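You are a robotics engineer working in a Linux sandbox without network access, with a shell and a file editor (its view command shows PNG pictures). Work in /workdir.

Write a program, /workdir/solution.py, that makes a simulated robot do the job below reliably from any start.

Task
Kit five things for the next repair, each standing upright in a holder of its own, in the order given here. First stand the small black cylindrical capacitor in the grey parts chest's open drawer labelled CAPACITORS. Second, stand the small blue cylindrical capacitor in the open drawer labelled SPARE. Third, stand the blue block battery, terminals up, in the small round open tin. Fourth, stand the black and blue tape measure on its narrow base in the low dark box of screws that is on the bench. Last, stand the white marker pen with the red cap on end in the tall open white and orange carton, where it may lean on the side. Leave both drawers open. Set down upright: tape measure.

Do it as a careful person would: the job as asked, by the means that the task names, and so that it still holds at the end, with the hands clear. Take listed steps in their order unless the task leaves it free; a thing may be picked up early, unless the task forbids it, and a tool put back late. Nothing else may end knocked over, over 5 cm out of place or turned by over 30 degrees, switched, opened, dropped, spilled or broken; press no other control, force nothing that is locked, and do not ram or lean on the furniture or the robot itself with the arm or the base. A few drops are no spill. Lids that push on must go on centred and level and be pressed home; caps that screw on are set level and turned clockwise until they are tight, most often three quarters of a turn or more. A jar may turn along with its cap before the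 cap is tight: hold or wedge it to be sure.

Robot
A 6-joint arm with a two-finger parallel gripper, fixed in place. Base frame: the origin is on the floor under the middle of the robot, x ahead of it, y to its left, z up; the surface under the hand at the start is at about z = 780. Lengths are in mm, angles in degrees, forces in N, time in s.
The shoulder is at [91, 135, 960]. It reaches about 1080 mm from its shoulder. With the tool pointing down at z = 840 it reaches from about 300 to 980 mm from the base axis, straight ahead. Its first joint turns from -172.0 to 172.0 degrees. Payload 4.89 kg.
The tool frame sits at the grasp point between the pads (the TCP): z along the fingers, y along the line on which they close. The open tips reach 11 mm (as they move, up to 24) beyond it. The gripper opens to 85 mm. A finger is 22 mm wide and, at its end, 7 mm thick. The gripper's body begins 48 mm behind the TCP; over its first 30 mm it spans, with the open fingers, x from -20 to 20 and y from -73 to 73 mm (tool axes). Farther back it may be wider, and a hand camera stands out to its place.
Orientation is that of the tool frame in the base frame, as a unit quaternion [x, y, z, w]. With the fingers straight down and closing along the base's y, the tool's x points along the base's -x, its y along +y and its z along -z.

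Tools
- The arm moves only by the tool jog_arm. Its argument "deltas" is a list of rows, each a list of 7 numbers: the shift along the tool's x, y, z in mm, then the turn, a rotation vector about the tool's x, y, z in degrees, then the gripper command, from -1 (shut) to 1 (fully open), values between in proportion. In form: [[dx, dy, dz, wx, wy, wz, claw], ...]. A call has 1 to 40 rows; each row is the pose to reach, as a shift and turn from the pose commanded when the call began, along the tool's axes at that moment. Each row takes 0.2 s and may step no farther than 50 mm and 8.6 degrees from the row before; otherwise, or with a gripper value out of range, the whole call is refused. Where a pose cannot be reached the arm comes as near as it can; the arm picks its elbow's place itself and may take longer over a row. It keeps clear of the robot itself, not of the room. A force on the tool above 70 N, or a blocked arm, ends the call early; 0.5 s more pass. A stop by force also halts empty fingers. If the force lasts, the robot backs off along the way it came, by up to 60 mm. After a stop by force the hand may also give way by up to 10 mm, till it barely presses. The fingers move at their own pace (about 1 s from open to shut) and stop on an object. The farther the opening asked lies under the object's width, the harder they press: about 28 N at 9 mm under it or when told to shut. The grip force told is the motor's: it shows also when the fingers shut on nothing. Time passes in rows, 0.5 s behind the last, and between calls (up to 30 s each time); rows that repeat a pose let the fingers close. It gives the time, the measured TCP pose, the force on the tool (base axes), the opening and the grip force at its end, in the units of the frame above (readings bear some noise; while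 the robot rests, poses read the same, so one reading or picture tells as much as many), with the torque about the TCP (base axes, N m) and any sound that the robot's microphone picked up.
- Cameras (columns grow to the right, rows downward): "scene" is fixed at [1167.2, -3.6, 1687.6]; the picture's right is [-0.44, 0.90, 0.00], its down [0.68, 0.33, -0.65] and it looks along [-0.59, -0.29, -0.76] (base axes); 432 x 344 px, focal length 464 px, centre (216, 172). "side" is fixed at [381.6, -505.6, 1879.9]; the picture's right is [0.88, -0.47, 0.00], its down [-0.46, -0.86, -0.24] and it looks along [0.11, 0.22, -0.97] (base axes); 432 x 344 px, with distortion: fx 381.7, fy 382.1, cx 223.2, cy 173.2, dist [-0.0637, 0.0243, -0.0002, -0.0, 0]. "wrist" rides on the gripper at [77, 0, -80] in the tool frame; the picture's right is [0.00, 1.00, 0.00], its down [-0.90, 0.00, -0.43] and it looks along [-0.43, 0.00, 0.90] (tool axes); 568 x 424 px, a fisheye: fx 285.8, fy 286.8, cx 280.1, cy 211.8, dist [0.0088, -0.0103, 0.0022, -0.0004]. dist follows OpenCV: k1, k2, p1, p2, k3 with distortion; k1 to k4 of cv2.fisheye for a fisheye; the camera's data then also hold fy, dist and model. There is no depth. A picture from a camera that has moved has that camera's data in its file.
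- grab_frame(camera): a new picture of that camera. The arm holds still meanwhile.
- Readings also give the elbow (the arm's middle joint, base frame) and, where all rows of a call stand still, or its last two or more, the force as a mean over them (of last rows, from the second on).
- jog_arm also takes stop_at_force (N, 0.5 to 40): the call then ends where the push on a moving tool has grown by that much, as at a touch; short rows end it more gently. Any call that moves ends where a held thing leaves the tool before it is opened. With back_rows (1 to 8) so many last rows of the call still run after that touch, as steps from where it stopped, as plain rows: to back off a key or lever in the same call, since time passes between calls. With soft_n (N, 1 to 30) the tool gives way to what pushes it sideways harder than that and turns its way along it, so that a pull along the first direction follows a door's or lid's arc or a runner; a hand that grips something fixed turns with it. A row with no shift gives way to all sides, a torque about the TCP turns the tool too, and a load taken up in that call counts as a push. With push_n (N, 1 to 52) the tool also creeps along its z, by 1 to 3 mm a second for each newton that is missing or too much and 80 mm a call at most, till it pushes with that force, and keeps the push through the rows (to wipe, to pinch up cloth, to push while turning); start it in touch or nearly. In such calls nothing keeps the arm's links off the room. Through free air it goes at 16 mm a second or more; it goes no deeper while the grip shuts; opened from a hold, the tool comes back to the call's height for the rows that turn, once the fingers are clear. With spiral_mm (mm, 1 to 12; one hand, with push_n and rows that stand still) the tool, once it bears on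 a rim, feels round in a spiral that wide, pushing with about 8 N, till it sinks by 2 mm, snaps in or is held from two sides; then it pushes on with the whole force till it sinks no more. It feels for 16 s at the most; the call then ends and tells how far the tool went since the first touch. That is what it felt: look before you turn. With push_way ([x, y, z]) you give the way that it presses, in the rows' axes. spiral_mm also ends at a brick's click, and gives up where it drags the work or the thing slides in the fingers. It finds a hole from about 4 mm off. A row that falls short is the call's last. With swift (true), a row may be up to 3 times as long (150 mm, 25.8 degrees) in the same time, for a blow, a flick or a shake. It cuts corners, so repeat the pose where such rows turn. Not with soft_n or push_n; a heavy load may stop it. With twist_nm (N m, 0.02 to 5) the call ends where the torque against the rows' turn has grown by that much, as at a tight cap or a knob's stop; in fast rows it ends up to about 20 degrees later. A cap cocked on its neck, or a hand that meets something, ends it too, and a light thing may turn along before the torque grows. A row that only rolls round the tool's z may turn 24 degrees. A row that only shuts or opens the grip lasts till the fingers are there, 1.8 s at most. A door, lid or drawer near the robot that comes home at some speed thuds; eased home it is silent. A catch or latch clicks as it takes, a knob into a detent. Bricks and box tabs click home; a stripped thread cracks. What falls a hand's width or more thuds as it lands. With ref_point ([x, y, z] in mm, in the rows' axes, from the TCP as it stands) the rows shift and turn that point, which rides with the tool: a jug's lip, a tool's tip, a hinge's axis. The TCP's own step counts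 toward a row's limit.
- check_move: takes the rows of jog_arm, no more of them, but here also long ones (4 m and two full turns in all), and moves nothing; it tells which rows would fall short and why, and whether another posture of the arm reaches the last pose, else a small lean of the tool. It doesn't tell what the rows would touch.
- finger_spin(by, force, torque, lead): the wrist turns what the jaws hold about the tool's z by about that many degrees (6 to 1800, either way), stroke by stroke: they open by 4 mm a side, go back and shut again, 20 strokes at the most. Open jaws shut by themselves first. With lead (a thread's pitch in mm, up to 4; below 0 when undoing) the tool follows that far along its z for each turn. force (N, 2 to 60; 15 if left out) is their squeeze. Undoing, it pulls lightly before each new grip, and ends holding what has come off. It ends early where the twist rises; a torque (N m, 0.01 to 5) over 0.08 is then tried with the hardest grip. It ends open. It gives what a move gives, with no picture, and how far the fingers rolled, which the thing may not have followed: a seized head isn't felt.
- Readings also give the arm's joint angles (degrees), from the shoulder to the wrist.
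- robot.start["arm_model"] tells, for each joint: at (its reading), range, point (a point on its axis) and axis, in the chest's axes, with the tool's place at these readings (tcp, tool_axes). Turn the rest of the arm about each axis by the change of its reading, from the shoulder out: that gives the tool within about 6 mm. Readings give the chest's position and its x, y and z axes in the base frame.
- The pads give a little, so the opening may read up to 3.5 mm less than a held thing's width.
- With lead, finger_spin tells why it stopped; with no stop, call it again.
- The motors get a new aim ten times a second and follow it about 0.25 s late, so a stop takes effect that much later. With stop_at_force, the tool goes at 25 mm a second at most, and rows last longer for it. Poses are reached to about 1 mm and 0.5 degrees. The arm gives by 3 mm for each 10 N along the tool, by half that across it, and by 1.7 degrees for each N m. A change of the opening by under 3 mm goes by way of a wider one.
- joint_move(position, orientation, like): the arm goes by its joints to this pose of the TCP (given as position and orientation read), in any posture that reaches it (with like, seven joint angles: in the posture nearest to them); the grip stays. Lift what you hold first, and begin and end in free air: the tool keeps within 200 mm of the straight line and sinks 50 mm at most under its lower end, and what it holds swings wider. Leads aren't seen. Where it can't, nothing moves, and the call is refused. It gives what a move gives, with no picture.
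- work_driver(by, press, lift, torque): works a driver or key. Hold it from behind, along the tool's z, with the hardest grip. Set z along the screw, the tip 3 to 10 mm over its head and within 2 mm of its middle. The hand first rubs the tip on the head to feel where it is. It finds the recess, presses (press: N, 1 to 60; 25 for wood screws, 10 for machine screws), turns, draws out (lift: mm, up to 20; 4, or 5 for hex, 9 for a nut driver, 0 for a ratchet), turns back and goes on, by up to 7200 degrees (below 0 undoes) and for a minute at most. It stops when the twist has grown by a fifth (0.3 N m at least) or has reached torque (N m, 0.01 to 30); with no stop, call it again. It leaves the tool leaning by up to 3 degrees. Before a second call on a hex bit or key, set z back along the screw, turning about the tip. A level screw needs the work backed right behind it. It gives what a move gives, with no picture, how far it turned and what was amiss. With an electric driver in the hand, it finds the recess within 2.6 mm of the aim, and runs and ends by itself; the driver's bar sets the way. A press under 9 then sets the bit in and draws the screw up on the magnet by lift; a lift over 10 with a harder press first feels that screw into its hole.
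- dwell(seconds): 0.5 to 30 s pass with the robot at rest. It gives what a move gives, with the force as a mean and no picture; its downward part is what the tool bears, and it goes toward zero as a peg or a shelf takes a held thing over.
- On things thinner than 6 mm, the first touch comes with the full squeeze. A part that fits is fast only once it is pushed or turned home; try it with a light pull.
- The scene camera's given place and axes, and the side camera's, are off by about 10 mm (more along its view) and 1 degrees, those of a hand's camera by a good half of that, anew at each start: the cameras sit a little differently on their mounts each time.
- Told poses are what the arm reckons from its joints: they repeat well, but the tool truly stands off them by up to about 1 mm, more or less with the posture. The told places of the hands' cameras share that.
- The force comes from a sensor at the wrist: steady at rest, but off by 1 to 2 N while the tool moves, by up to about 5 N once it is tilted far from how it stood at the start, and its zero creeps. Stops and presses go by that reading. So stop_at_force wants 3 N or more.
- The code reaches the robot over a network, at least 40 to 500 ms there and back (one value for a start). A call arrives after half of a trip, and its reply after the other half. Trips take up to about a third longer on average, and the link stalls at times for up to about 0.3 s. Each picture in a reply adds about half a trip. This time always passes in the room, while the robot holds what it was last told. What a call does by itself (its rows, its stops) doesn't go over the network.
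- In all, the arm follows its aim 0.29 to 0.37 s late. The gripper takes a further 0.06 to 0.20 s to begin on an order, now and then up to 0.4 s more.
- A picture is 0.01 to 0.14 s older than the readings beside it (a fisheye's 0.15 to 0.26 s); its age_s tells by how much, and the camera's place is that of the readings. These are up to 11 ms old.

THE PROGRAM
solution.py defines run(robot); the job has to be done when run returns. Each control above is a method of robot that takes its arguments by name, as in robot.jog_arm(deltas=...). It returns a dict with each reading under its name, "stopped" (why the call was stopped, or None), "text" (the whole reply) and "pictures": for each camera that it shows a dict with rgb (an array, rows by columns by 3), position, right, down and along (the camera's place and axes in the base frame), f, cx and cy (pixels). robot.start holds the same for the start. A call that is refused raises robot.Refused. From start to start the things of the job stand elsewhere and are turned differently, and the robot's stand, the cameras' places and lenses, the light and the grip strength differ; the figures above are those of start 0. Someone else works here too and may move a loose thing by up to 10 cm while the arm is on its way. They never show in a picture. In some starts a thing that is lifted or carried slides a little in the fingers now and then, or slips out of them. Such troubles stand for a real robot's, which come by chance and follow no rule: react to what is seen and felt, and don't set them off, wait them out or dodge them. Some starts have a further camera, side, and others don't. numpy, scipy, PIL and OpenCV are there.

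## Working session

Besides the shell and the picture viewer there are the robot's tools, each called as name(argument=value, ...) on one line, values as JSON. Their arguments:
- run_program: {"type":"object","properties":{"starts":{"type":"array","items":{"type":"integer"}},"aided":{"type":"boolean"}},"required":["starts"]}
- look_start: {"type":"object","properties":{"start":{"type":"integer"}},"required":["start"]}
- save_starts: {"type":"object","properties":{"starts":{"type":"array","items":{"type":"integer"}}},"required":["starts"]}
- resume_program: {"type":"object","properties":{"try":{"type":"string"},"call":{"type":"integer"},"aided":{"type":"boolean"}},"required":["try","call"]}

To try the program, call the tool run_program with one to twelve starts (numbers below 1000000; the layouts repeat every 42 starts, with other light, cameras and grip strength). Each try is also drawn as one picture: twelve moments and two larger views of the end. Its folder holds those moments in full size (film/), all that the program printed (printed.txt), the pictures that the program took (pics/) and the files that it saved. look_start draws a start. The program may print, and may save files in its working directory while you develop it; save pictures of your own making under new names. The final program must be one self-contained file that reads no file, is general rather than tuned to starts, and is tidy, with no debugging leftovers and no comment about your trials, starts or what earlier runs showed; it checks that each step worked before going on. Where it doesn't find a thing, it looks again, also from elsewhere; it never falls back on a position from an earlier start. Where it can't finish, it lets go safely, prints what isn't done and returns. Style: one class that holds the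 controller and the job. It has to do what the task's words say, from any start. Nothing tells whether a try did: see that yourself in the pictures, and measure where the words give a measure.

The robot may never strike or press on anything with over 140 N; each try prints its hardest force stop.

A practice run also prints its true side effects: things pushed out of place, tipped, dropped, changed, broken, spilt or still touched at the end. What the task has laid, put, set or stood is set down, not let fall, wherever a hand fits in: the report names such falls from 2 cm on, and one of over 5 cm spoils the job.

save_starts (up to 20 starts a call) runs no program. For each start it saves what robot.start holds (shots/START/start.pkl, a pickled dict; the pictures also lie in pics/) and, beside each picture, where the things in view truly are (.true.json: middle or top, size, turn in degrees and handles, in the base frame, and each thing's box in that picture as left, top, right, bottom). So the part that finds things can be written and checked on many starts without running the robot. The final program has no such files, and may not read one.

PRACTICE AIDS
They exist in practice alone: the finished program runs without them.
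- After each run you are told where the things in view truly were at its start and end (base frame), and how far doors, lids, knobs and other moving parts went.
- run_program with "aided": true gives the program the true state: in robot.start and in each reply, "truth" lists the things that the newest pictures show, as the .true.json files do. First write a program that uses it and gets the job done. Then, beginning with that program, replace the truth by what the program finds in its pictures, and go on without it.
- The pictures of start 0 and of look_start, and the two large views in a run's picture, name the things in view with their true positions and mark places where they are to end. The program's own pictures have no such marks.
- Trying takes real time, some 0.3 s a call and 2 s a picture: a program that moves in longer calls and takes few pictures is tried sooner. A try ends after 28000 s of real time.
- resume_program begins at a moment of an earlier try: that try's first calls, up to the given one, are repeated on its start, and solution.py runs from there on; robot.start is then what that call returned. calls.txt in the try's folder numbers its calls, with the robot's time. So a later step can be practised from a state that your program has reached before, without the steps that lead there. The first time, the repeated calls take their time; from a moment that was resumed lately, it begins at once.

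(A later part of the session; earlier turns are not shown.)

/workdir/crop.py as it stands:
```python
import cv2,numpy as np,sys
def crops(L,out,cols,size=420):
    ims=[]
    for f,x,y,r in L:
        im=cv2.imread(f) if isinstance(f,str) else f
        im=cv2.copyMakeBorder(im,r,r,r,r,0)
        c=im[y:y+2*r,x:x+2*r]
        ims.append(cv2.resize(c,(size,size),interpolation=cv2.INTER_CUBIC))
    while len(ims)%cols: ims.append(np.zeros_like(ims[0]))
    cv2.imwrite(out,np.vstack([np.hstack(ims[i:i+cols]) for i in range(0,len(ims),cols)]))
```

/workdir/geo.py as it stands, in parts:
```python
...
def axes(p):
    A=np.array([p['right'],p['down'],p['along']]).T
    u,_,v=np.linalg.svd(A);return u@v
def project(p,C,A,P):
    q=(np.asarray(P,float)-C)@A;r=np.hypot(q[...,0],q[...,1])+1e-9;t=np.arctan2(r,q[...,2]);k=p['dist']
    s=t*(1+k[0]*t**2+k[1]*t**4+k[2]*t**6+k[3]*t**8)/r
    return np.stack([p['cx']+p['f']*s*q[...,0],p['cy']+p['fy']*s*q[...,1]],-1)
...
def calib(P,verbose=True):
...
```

```bash
cd /workdir; cat > show.sh <<'E'
#!/bin/bash
grep -vE "^\.\.\." $1/printed.txt | sed -e 's/stopped in row/STOP/; s/the force on the tool changed.*//; s/; the commanded.*//; s/every row is in reach//' | sed -E 's/ +/ /g' | cut -c1-${2:-160}
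E
chmod +x show.sh; for s in 4 7; do echo == $s; ./show.sh runs/005_start$s | grep -B3 -A7 "PLACE tape"; done; for s in 2 3 10 7; do echo == $s;  ./show.sh runs/005_start$s | grep -B5 -A1 -E "FAILED|MOVED"; done
```

```text
== 4
 TRUE tape measure ([535.0, -331.0, 828.0], -152.0, 1) in tool [-1.8 1.3 22.6]
 jog t164.8 [ 534. -333. 832.6 28. 0. 0. ] err [ 0.5 0.9 6.6 0.2 -0. 0.1] F [-0.1, 0.0, -2.1] w 31.9 42.5 STOP 12: 
 TRUE tape measure ([535.0, -331.0, 817.0], -152.0, 1) in tool [-1.8 1.3 15.6]
PLACE tape measure True 0.6300433091911373
 jog t166.6 [ 534.5 -332.1 839.2 28.2 -0. 0.1] err [-0.5 -0.4 -0.1 0. 0. 0. ] F [0.7, 0.5, 1.0] w 38.4 0.1 
 TRUE tape measure ([535.0, -332.0, 816.0], -152.0, 0) in tool [-0.5 -0.1 23.2]
 jog t168.7 [ 534. -333. 884.2 28. 0. 0. ] err [-0.7 -0.2 -2.8 0.2 -0. 0.1] F [0.2, -0.2, -8.0] w 38.4 0.0 
 TRUE tape measure ([534.0, -333.0, 859.0], -152.0, 1) in tool [ 0. 0. 25.2]
 TRUE screw box ([533.0, -333.0, 848.0], -152.0, 0) in tool [ 0.9 0.5 36.2]
 jog t171.2 [ 534. -333. 1000. 28. 0. 0.] err [-0.6 0. -2.8 0.2 -0. 0.1] F [0.0, 0.1, -8.0] w 38.4 0.0 
 TRUE tape measure ([534.0, -332.0, 975.0], -152.0, 1) in tool [-0.5 0.9 25. ]
== 7
 TRUE tape measure ([487.0, -226.0, 828.0], -135.0, 0) in tool [-1.4 -0. 22.6]
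 jog t182.3 [ 486. -227. 832.6 45. 0. 0. ] err [ 0.7 0.3 7.3 -0.1 0.1 0. ] F [0.1, 0.2, -2.8] w 32.0 39.8 STOP 12: 
 TRUE tape measure ([487.0, -227.0, 817.0], -135.0, 0) in tool [-0.7 -0.7 15.6]
PLACE tape measure True 1.330043309191069
 jog t184.7 [ 486.7 -226.7 839.9 44.9 0.1 0. ] err [-0.1 0.1 -0.2 -0. 0.1 -0.1] F [-0.4, 0.2, -1.2] w 39.3 0.0 
 TRUE tape measure ([487.0, -226.0, 817.0], -135.0, 1) in tool [-0.7 0.3 22.9]
 jog t187.2 [ 486. -227. 884.9 45. 0. 0. ] err [-0.4 0.5 -2.8 -0.1 0.1 0. ] F [-0.4, 0.3, -8.3] w 38.7 0.0 
 TRUE tape measure ([486.0, -226.0, 859.0], -135.0, 0) in tool [-0.7 0.7 25.9]
 TRUE screw box ([485.0, -227.0, 848.0], 45.0, 0) in tool [ 0.7 0.7 36.9]
 jog t190.0 [ 486. -227. 1000. 45. 0. 0.] err [-0.6 0.5 -2.6 -0.1 0.1 0. ] F [-0.3, -0.2, -8.7] w 38.7 0.1 
 TRUE tape measure ([486.0, -227.0, 974.0], -135.0, 0) in tool [ 0. -0. 26.]
== 2
 jog t196.0 [761. 214.7 807. 74. -45. 0. ] err [-0.2 -0.3 -2.2 0.1 -0.3 -0.3] F [-1.3, 1.7, -0.8] w 40.5 0.1 
 jog t198.0 [761. 214.7 807. 74. -45. 0. ] err [-0.2 -0.3 -2.2 0.1 -0.3 -0.3] F [-1.6, 1.9, -0.7] w 16.8 38.7 
 TRUE marker ([743.0, 152.0, 789.0], -105.0, 0) in tool [33.4 0. 58.9]
 jog t200.1 [761. 214.7 837. 74. -45. 0. ] err [-0.3 -0. -2.3 0. -0.3 -0.3] F [-0.9, 1.5, -1.0] w 0.0 28.9 
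 TRUE marker ([742.0, 154.0, 789.0], -106.0, 0) in tool [11. 1.5 78.9]
FAILED LOST marker
 jog t201.2 [ 761. 214.7 1000. 74. -45. 0. ] err [ -0.4 -0.1 -165.6 0.1 -0.3 -0.3] F [-1.3, 1.6, -1.1] w 0.0 28.4 STOP 1: the held thing left the tool
== 3
 jog t114.5 [ 465. -195. 885.4 -52. 0. 0. ] err [-0.1 -0.2 0.2 0. -0.1 -0.2] F [0.4, -0.6, 0.4] w 38.4 0.0 
 jog t117.6 [ 465. -195. 835.4 -52. 0. 0. ] err [-0.5 -0.1 -0.8 0. -0.1 -0.2] F [0.5, -0.4, 0.4] w 38.4 0.0 
 jog t120.0 [ 465. -195. 835.4 -52. 0. 0. ] err [-0.5 -0.1 -0.8 0. -0.1 -0.1] F [0.1, -0.5, 0.7] w 17.6 35.6 
 jog t122.7 [ 465. -195. 865.4 -52. 0. 0. ] err [-0.4 0.1 -0.2 0. -0.1 -0.2] F [0.4, -0.2, -0.5] w 0.0 26.4 STOP 5: the held thing left the tool
 TRUE battery ([453.0, -171.0, 793.0], 117.0, 90) in tool [26.3 5.3 72.4]
FAILED LOST battery
 jog t125.2 [ 464.6 -194.9 1000. -52. -0.1 -0.2] err [-0.2 0.3 0.4 0. 0. 0. ] F [0.4, -0.8, 0.2] w 0.0 26.3 
--
 jog t164.5 [ 374. -395.4 865.2 -133.9 -0. -0. ] err [ 0. 0.2 0. -0. 0. 0. ] F [-0.2, -0.6, 0.4] w 40.4 0.0 
 TRUE tape measure ([374.0, -395.0, 816.0], 46.0, 1) in tool [ 0.3 -0.3 49.2]
 jog t166.9 [ 374. -395. 910.2 -134. 0. 0. ] err [-0.2 0.1 -0.1 0.1 -0. -0. ] F [0.2, -0.6, -0.8] w 40.4 0.0 
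 jog t169.4 [ 374. -395. 1000. -134. 0. 0.] err [-0.3 0.2 -0.6 0.1 -0. -0. ] F [-0.1, -0.3, -0.4] w 40.4 0.0 
 jog t170.7 [ 374. -395. 1000. -134. 0. 0.] err [-0.3 0.2 -0.6 0.1 -0. -0. ] F [0.3, -0.3, -0.4] w 40.4 0.0 
FAILED no way
 jog t172.2 [ 374. -395. 1000. -134. 0. 0.] err [-0.3 0.2 -0.6 0.1 -0. -0. ] F [0.3, -0.3, -0.4] w 40.4 0.0 
== 10
 jog t27.1 [ 671.8 -480.8 1050. -45. 5. 0. ] err [-0.1 0.3 0.6 -0.2 0.2 0.1] F [0.6, -0.2, 0.2] w 85.1 0.0 
 choose [ 421.8 -205.3 810.4 -30. 5. 0. ] gap 10.0 
 jog t30.0 [ 421.8 -205.3 1050. -30. 5. 0. ] err [-0.3 -0.2 -0.4 -0.3 0.3 -0.1] F [0.8, -0.8, 0.0] w 36.3 0.1 
 jog t32.1 [ 421.8 -205.3 945. -30. 5. 0. ] err [-0.2 -0.4 0.4 0.2 0.2 -0.1] F [0.9, -0.4, 0.7] w 36.3 0.0 
 TRUE black capacitor ([389.0, -260.0, 798.0], 41.0, 0) in tool [ 13.9 -63.8 146.3]
MOVED black capacitor [ 423. -206. 161.] [ 389. -260. 41.]
 jog t33.2 [ 421.8 -205.3 945. -30. 5. 0. ] err [-0.2 -0.4 0.4 0.2 0.2 -0.1] F [1.2, -0.1, 0.7] w 36.3 0.0 
--
 jog t82.9 [ 423. -206. 1000. -30. 0. 0.] err [ 1.1 1.4 1. -0. -0.1 -0.3] F [0.2, -0.5, -0.1] w 15.5 24.2 
 TRUE black capacitor ([424.0, -205.0, 989.0], 162.0, 0) in tool [-0.4 1.4 11. ]
 choose [ 623.3 -666.3 930.5 -45. 0. 0. ] gap 99.0 
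 jog t85.6 [ 623.3 -666.3 995. -45. 0. 0. ] err [-125.5 290.2 4. 9.6 -0.2 -0.3] F [0.7, -0.8, -0.2] w 0.0 19.3 STOP 10: the held thing left the tool
 TRUE black capacitor ([462.0, -272.0, 788.0], 153.0, 90) in tool [392.9 164.8 207. ]
FAILED LOST blue capacitor
 jog t87.1 [ 497.8 -376.1 1000. -35.4 -0.2 -0.3] err [ 0.2 1.6 -0.1 0. -0.1 0. ] F [0.5, 0.4, 0.7] w 0.0 19.7 
--
 TRUE marker ([766.0, 144.0, 789.0], 163.0, 0) in tool [-16.8 -0.9 180.8]
 jog t173.1 [824.5 126. 858.8 -18. -25. 0. ] err [-1.3 -2.8 1.4 -0.4 0.6 -0. ] F [-2.8, 0.1, 5.7] w 39.9 0.0 
 TRUE tape measure ([860.0, 108.0, 827.0], -11.0, 16) in tool [-49.1 -6.1 12.2]
 TRUE screw box ([850.0, 124.0, 821.0], 161.0, 16) in tool [-38.5 6. 23.7]
 TRUE marker ([768.0, 152.0, 791.0], 162.0, 40) in tool [27.3 7.3 87.5]
MOVED LATE marker [769. 144. 162.] [768. 152. 162.]
 jog t174.9 [824.5 126. 960. -18. -25. 0. ] err [-3. -3. -0.1 -0.2 0.6 -0.2] F [-1.5, 0.0, 0.5] w 39.6 0.1 
--
 TRUE screw box ([842.0, 121.0, 818.0], 165.0, 13) in tool [-76.5 0.7 121. ]
 TRUE marker ([759.0, 150.0, 789.0], 160.0, 2) in tool [ -9.1 2.6 184.4]
 choose [705.9 172.2 807. 162. -45. 0. ] gap 71.6 
 jog t181.1 [705.9 172.2 960. 162. -45. 0. ] err [-2.2 -1.8 -0.3 -0.4 -0.5 0.1] F [2.3, -0.2, 1.7] w 39.6 0.1 
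 jog t182.3 [705.9 172.2 960. 162. -45. 0. ] err [-2.3 -1.6 -0.5 -0.5 -0.5 0.2] F [3.0, -0.8, 1.5] w 39.6 0.0 
MOVED marker [768. 152. 162.] [759. 150. 160.]
 jog t183.4 [705.9 172.2 960. 162. -45. 0. ] err [-2.3 -1.6 -0.5 -0.4 -0.5 0.1] F [2.6, -0.4, 2.5] w 39.6 0.0 
== 7
 TRUE battery ([555.0, -163.0, 968.0], -32.0, 0) in tool [ 0. -0. 32.]
 TRUE battery ([555.0, -163.0, 967.0], -32.0, 0) in tool [ 0. -0. 33.]
 choose [ 225. -349. 837.4 -60. 0. 0. ] gap 99.0 
 jog t139.4 [ 225. -349. 1000. -60. 0. 0.] err [-0.8 -0.6 0.6 -0.1 0. -0.2] F [0.1, 0.5, -0.3] w 0.0 28.8 STOP 19: the held thing left the tool
 TRUE battery ([278.0, -318.0, 804.0], -56.0, 0) in tool [ 0.3 61.4 196. ]
FAILED LOST battery
 jog t141.3 [ 224.2 -349.6 1000.6 -60.1 0. -0.2] err [ 0.1 0. 0. 0. 0. -0. ] F [0.2, 0.6, -0.4] w 0.0 28.7 
--
 TRUE marker ([768.0, 173.0, 789.0], 57.0, 10) in tool [-70.3 -0.5 228.1]
 jog t198.2 [783.1 283.6 960. 82. -45. 0. ] err [-1.7 0.1 0.9 -0.2 0.1 0.2] F [-2.7, -1.7, -0.3] w 40.4 0.1 ['heard: thud']
 TRUE tape measure ([528.0, 456.0, 18.0], 142.0, 93) in tool [-761.7 276.6 570.5]
 TRUE screw box ([525.0, 385.0, 36.0], -8.0, 90) in tool [-699. 269.7 607.8]
 TRUE marker ([774.0, 169.0, 788.0], 57.0, 54) in tool [-40.5 -7. 202.8]
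MOVED marker [774. 219. 82.] [774. 169. 57.]
 jog t199.7 [783.1 283.6 960. 82. -45. 0. ] err [-1.7 0.1 0.9 -0.2 0.1 0.2] F [-2.7, -1.7, -0.4] w 40.4 0.1 
```

```bash
cd /workdir; cat > slides.py <<'E'
import re,sys,glob
for d in sys.argv[1:]:
    w=85;seq={};g=0
    for l in open(d+'/printed.txt'):
        m=re.search(r' w ([\d.]+) ([\d.]+)',l)
        if m: w=float(m[1]);g=float(m[2]); stop='STOP' in l or 'stopped' in l
        m=re.match(r'\s+TRUE (.*) \(\[(.*?)\], (.*), (.*)\) in tool \[(.*)\]',l)
        if m and g>15 and w>12 and not stop and m[1] not in('tin','carton','screw box'):
            v=[float(x) for x in m[5].split()];seq.setdefault(m[1],[]).append('%.0f,%.0f/%s'%(v[0],v[2],m[4]))
    print(d[-8:],' | '.join(k[:5]+': '+' '.join(x for i,x in enumerate(v) if i==0 or x!=v[i-1]) for k,v in seq.items()))
E
python3 slides.py runs/004* runs/005*; ./show.sh runs/005_start7 | grep -A4 -B3 "PLACE marker"; ./show.sh runs/005_start8 | grep -A6 -B3 "PLACE marker"
```

```text
4_start0 black: -0,14/0 0,14/0 | blue : 0,14/0 0,16/0 -1,18/0 | batte: 0,31/0 0,32/0 2,31/0
4_start1 black: 0,14/0 0,15/0 -0,15/0 -0,16/0 | blue : 0,14/0 0,17/0 0,16/0 | batte: -1,31/0 0,32/0 1,35/0 0,35/0 | tape : 0,31/1 1,30/1 1,31/1 1,31/0 | marke: 44,42/0 34,65/0 44,42/90 44,41/90
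4_start5 black: -0,14/0 -0,15/0 0,15/0 0,14/0 | blue : -0,14/0
_start10 black: -1,12/0 -0,12/0 1,10/0 -0,11/0 | batte: -0,31/0 -0,30/0 -0,31/0 1,34/0 3,34/0 | tape : 1,23/0 1,22/0 0,23/1 0,22/1 0,23/1 0,22/1 1,23/0 112,129/13 -15,245/1 | marke: 33,58/2 22,67/16 -11,72/58 -5,72/124 -10,73/123
5_start2 black: -0,14/0 1,16/0 0,18/0 -0,18/0 | blue : 0,12/0 1,12/0 1,10/0 | batte: 0,31/0 0,40/2 -2,40/2 | tape : 0,23/1 0,22/1 0,29/0 0,30/0 | marke: 33,59/0
5_start3 black: 0,12/0 | blue : 0,12/0 -0,12/0 | tape : 0,49/0 1,49/0 -0,49/0 0,48/0 0,49/0
5_start4 black: 1,12/0 1,11/0 1,10/0 0,10/0 | blue : 0,12/0 -1,12/0 -0,14/0 -0,12/0 | batte: 0,31/0 0,33/0 -0,32/0 0,31/0 | tape : 0,23/0 0,22/0 -1,22/1 -2,23/1
5_start6 black: -0,12/0 -0,13/0 -0,12/0 | blue : -1,12/0 0,10/0 0,11/0 0,10/0 | batte: -1,31/0 0,30/0 -0,30/0 -1,30/0 -0,30/0 | tape : 1,22/0 -1,23/1 0,22/1 -1,22/1 -2,28/1 4,7/0 -8,38/1 -3,23/91 | marke: 30,91/1 -32,219/35
5_start7 black: 0,12/0 -0,12/0 | blue : 0,12/0 -0,12/0 -1,12/0 0,13/0 0,12/0 | batte: 0,31/0 0,32/0 0,33/0 | tape : 0,23/1 0,22/1 -1,22/0 -1,23/0 -1,22/0 -1,23/0 | marke: 44,44/53 44,43/90 43,44/90
5_start8 black: 0,12/0 -1,11/0 -0,12/0 0,12/0 | blue : 0,12/0 -0,12/0 -1,13/0 -0,12/0 -1,12/0 | batte: 0,31/0 0,32/0 -1,31/0 -1,30/0 | tape : -0,23/0 0,22/0 -1,23/1 0,23/1 | marke: 44,43/0 44,44/0 44,42/90 45,43/90
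5_start9 black: 0,12/0 0,10/0 | blue : 0,12/0 -0,13/0 0,13/0 -1,14/0 | batte: 0,32/0 0,31/0 0,32/0 1,32/0 0,32/0 | tape : 0,23/0 1,23/0 0,23/0 0,23/1 -0,24/1 -4,28/3 6,11/0 -5,34/1 -1,22/90 | marke: 17,98/0 16,97/0 -66,212/1
 TRUE marker ([688.0, -158.0, 863.0], 164.0, 90) in tool [43.2 -0.3 44.1]
 jog t234.8 [ 666.9 -163.4 902.8 15. 65. 0. ] err [-1.1 0.6 9.8 -0. 0.2 -0.2] F [1.2, 2.2, 1.9] w 17.6 39.3 STOP 11: 
 TRUE marker ([687.0, -158.0, 854.0], 165.0, 90) in tool [35.5 -0. 39.5]
PLACE marker True 3.78590570783183
 TRUE marker ([687.0, -158.0, 854.0], 166.0, 90) in tool [44.1 -1. 44.3]
 jog t237.1 [ 665.8 -162.8 912.6 15. 65.2 -0.2] err [ 1. -0.3 0.5 0. 0.1 0. ] F [1.3, 2.1, 3.7] w 30.4 0.0 
 TRUE marker ([686.0, -157.0, 851.0], 139.0, 89) in tool [47.1 0.2 44.9]
 TRUE carton ([686.0, -157.0, 840.0], 150.0, 2) in tool [57.1 0.2 49.5]
 jog t229.9 [661.7 -99.2 902.8 -89. 65. 0. ] err [ 0.4 0.3 10. -0.1 -0.1 -0.1] F [4.7, 0.2, 1.9] w 20.0 28.1 STOP 10: 
 TRUE marker ([663.0, -119.0, 854.0], -43.0, 90) in tool [35.9 1. 38.6]
 TRUE carton ([662.0, -118.0, 839.0], -44.0, 0) in tool [49.9 0. 44. ]
PLACE marker True 3.985905707831648
 jog t231.9 [662.1 -98.9 912.8 -89.1 64.9 -0.1] err [ 0.1 0.2 0.8 0.3 -0. 0.3] F [5.5, -0.5, 3.2] w 30.0 0.2 
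 TRUE marker ([661.0, -118.0, 851.0], 149.0, 91) in tool [47.9 -1.5 43.5]
 TRUE carton ([661.0, -117.0, 840.0], -44.0, 1) in tool [58.2 -1.5 47.3]
 jog t234.4 [661.7 -99.2 957.8 -89. 65. 0. ] err [-0.6 0.2 -0.2 -0.1 -0.1 -0.1] F [4.6, 0.0, -0.4] w 30.0 0.0 
 TRUE marker ([662.0, -119.0, 850.0], -85.0, 90) in tool [89.3 -0. 63.5]
 TRUE carton ([662.0, -118.0, 839.0], -44.0, 0) in tool [99.7 0. 67.2]
```

```bash
cd /workdir; cat > data.py <<'E'
import pickle,glob,cv2,numpy as np
def load(d):
    L=pickle.load(open(d+'/log.pkl','rb'))
    for e in L:
        e['pic']['rgb']=cv2.imdecode(e['pic']['rgb'],1)
    return L
E
python3 - <<'E'
from geo import *
from data import *
ims=[];cal={}
for d in sorted(glob.glob('runs/00[45]*')):
    L=load(d);P=[e['pic'] for e in L if e['tag'] in('start','survey','chest')]
    print(d[-8:],end=' ');x,c,a=calib(P);cal[d]=x
    ims.append(cv2.resize(P[3]['rgb'][...,::-1],None,fx=.75,fy=.75,interpolation=cv2.INTER_AREA))
pickle.dump(cal,open('cal.pkl','wb'))
ims.append(cv2.resize(P[7]['rgb'][...,::-1],None,fx=.75,fy=.75,interpolation=cv2.INTER_AREA))
cv2.imwrite('v/a.png',np.vstack([np.hstack(ims[i:i+4]) for i in range(0,12,4)]))
E
```

```text
4_start0 1591 544 0.22 [ 0.71 -1.41  8.64  0.03 -0.69  0.15] [0.52 0.68 1.17 0.12 0.09 0.09] z [775.55 777.45 780.54 782.66] [0.12 0.11 0.11 0.03 0.07 0.06]
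4_start1 1335 479 0.18 [-1.51  2.21  6.07  0.24  0.21 -0.2 ] [0.53 0.6  1.15 0.11 0.09 0.08] z [775.46 777.59 778.99 780.54] [0.17 0.11 0.08 0.04 0.04 0.04]
4_start5 1025 356 0.18 [-1.31 -4.73 11.16  0.59 -0.59 -0.05] [0.56 0.63 1.38 0.11 0.09 0.09] z [777.01 778.94 780.41 782.7 ] [0.09 0.09 0.12 0.05 0.05 0.05]
_start10 1678 534 0.15 [ -0.74  -5.39 -16.45   0.21  -0.19   0.11] [0.56 0.6  1.22 0.11 0.08 0.09] z [775.78 778.01 779.89 781.78] [0.12 0.07 0.13 0.05 0.03 0.04]
5_start2 1610 615 0.19 [-0.03  4.14  8.52 -0.17  0.42  0.09] [0.47 0.58 1.14 0.11 0.08 0.09] z [776.06 778.23 780.74 782.33] [0.09 0.14 0.11 0.06 0.05 0.05]
5_start3 1775 544 0.22 [ 1.52  2.89  6.05 -0.06  0.21 -0.08] [0.54 0.59 1.13 0.11 0.09 0.09] z [776.23 778.16 780.28 781.99] [0.12 0.08 0.19 0.06 0.04 0.04]
5_start4 1533 385 0.25 [-1.16  1.64 -7.31 -0.2  -0.33  0.39] [0.55 0.66 1.18 0.11 0.09 0.08] z [775.76 777.72 780.14 782.06] [0.13 0.15 0.07 0.02 0.06 0.03]
5_start6 1245 548 0.24 [-2.63 -0.31 -1.51 -0.62 -0.42 -0.29] [0.56 0.59 1.07 0.11 0.09 0.09] z [775.67 778.22 779.85 782.57] [0.12 0.09 0.14 0.03 0.04 0.05]
5_start7 1629 541 0.2 [ 2.58 -1.49  4.29  0.52 -0.35 -0.06] [0.5  0.55 1.15 0.11 0.08 0.09] z [776.44 778.32 779.95 782.94] [0.21 0.18 0.2  0.07 0.05 0.06]
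5_start8 1572 638 0.18 [-1.51 -2.02 -1.59 -0.2   0.48 -0.21] [0.42 0.45 1.06 0.11 0.08 0.09] z [775.57 777.45 778.95 780.4 ] [0.08 0.08 0.17 0.04 0.04 0.04]
5_start9 1076 465 0.21 [-3.54 -3.56  3.13  0.41  0.25  0.14] [0.54 0.5  1.11 0.11 0.09 0.09] z [776.69 779.92 782.11 783.85] [0.15 0.12 0.15 0.04 0.04 0.05]
```

View /workdir/v/a.png

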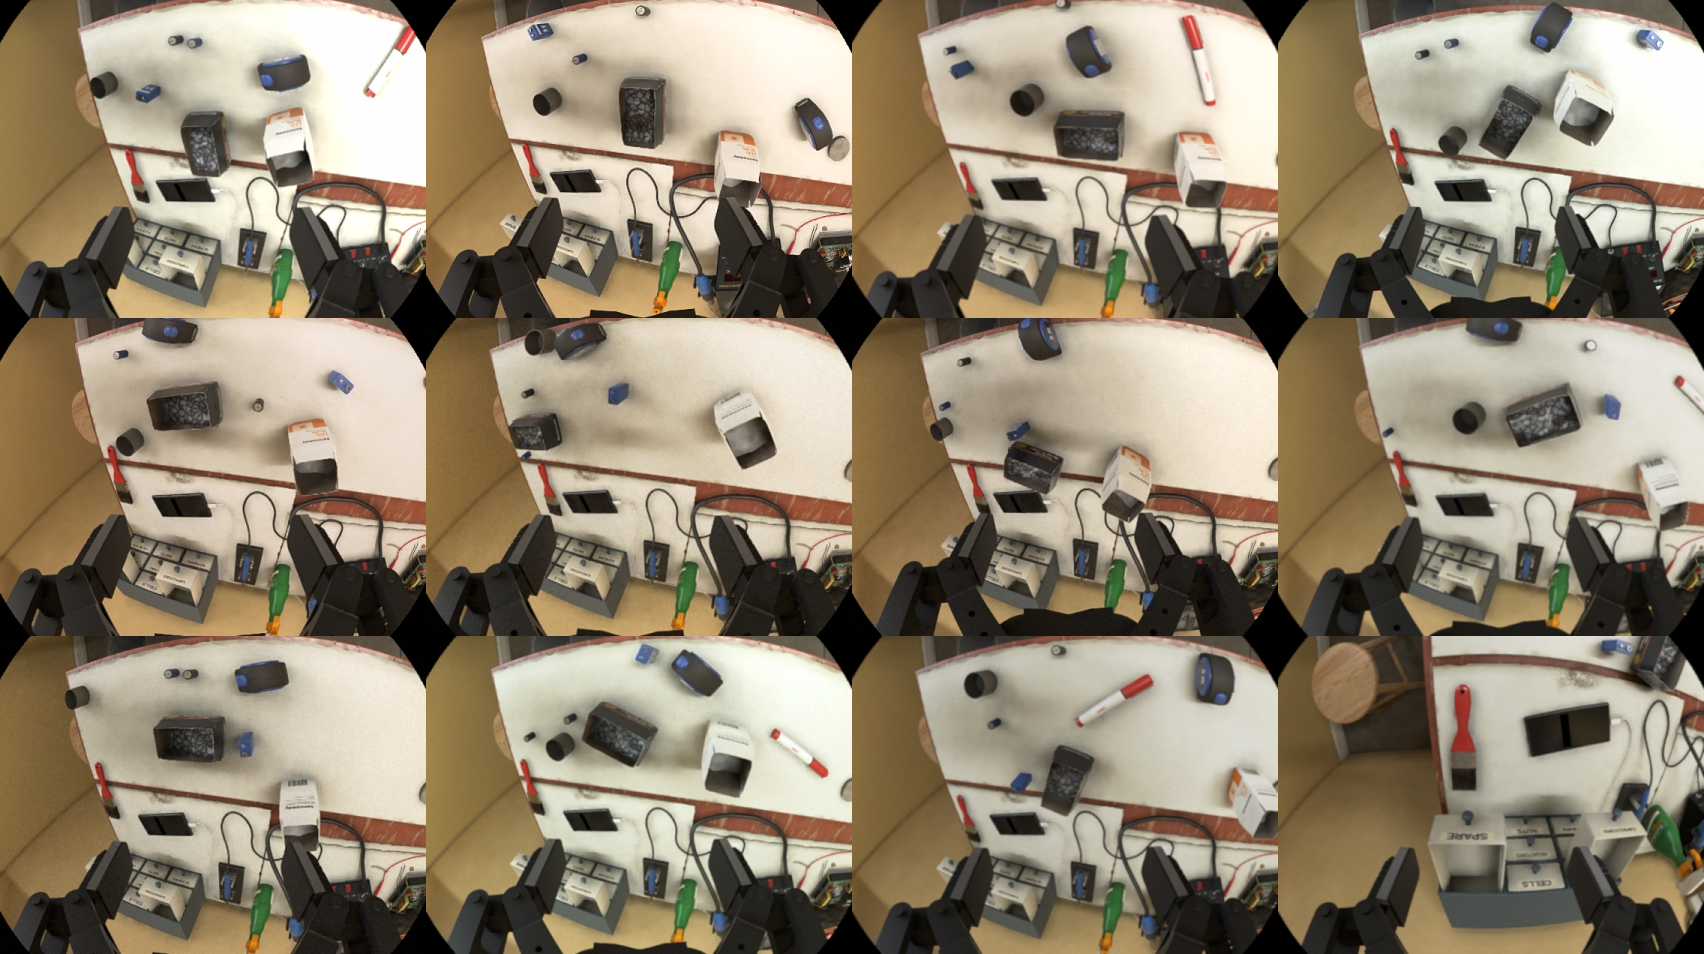

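```bash
cd /workdir; cat > ov.py <<'E'
from geo import *
from data import *
from crop import crops
cal=pickle.load(open('cal.pkl','rb'))
def cam(d,p):
    x=cal[d];A=axes(p);return p['position']+A@x[:3],A@R.from_rotvec(x[3:6],degrees=True).as_matrix()
def cyl(r,z0,z1): 
    a=np.linspace(0,2*np.pi,24,endpoint=False);return np.array([(r*np.cos(t),r*np.sin(t),z) for t in a for z in(z0,z1)])
def box(a,b,z0,z1): return np.array([(i*a/2,j*b/2,z) for i in np.linspace(-1,1,5) for j in np.linspace(-1,1,5) for z in(z0,z1)])
def tape():
    P=[(-35,0),(35,0)]+[(35*np.cos(t),33+34*np.sin(t)) for t in np.linspace(0,np.pi,13)]
    return np.array([(x,y,z) for x,z in P for y in(-15,15)])
def xcyl(r,x0,x1): return cyl(r,x0,x1)[:,[2,0,1]]+[0,0,9]
M={'black capacitor':[cyl(8,0,25)],'blue capacitor':[cyl(8,0,25)],'battery':[box(26,17.5,0,45)],'tin':[cyl(24,0,38)],'tape measure':[tape()],'screw box':[box(112,72,0,52)],'carton':[box(60,60,118,118)],'marker':[xcyl(9,20,67.5),xcyl(8,-67.5,-61)]}
out=[]
for d,tag,names in [('runs/005_start7','near black capacitor',['black capacitor','blue capacitor','tape measure']),('runs/005_start7','hover battery',['battery','screw box','carton']),('runs/005_start2','hover tape measure',['tape measure']),('runs/005_start2','hover battery',['battery','carton']),('runs/005_start2','hover marker',['marker']),('runs/004_start1','hover marker',['marker']),('runs/004_start1','over battery',['tin']),('runs/005_start3','hover battery',['tape measure','carton']),('runs/005_start3','hover tape measure',['tape measure']),('runs/005_start8','hover battery',['tape measure'])]:
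    e=[e for e in load(d) if e['tag']==tag][0];p=e['pic'];C,A=cam(d,p)
    for n in names:
        t=e['true'][n];Rz=R.from_euler('z',t['yaw'],degrees=True).as_matrix()
        im=cv2.resize(p['rgb'][...,::-1],None,fx=4,fy=4,interpolation=cv2.INTER_CUBIC);U=[]
        for P in M[n]:
            uv=project(p,C,A,P@Rz.T+[*t['centre'][:2],780])*4+1.5;U.append(uv)
            cv2.polylines(im,[cv2.convexHull(uv.round().astype(np.int32))],True,(0,255,0),1)
        U=np.vstack(U);c=(U.min(0)+U.max(0))/2
        out.append((im,int(np.clip(c[0],0,2270)),int(np.clip(c[1],0,1690)),int(np.ptp(U,axis=0).max()*.65)))
crops(out,'v/a.png',4,380)
E
python3 ov.py
```

```text
(no output)
```

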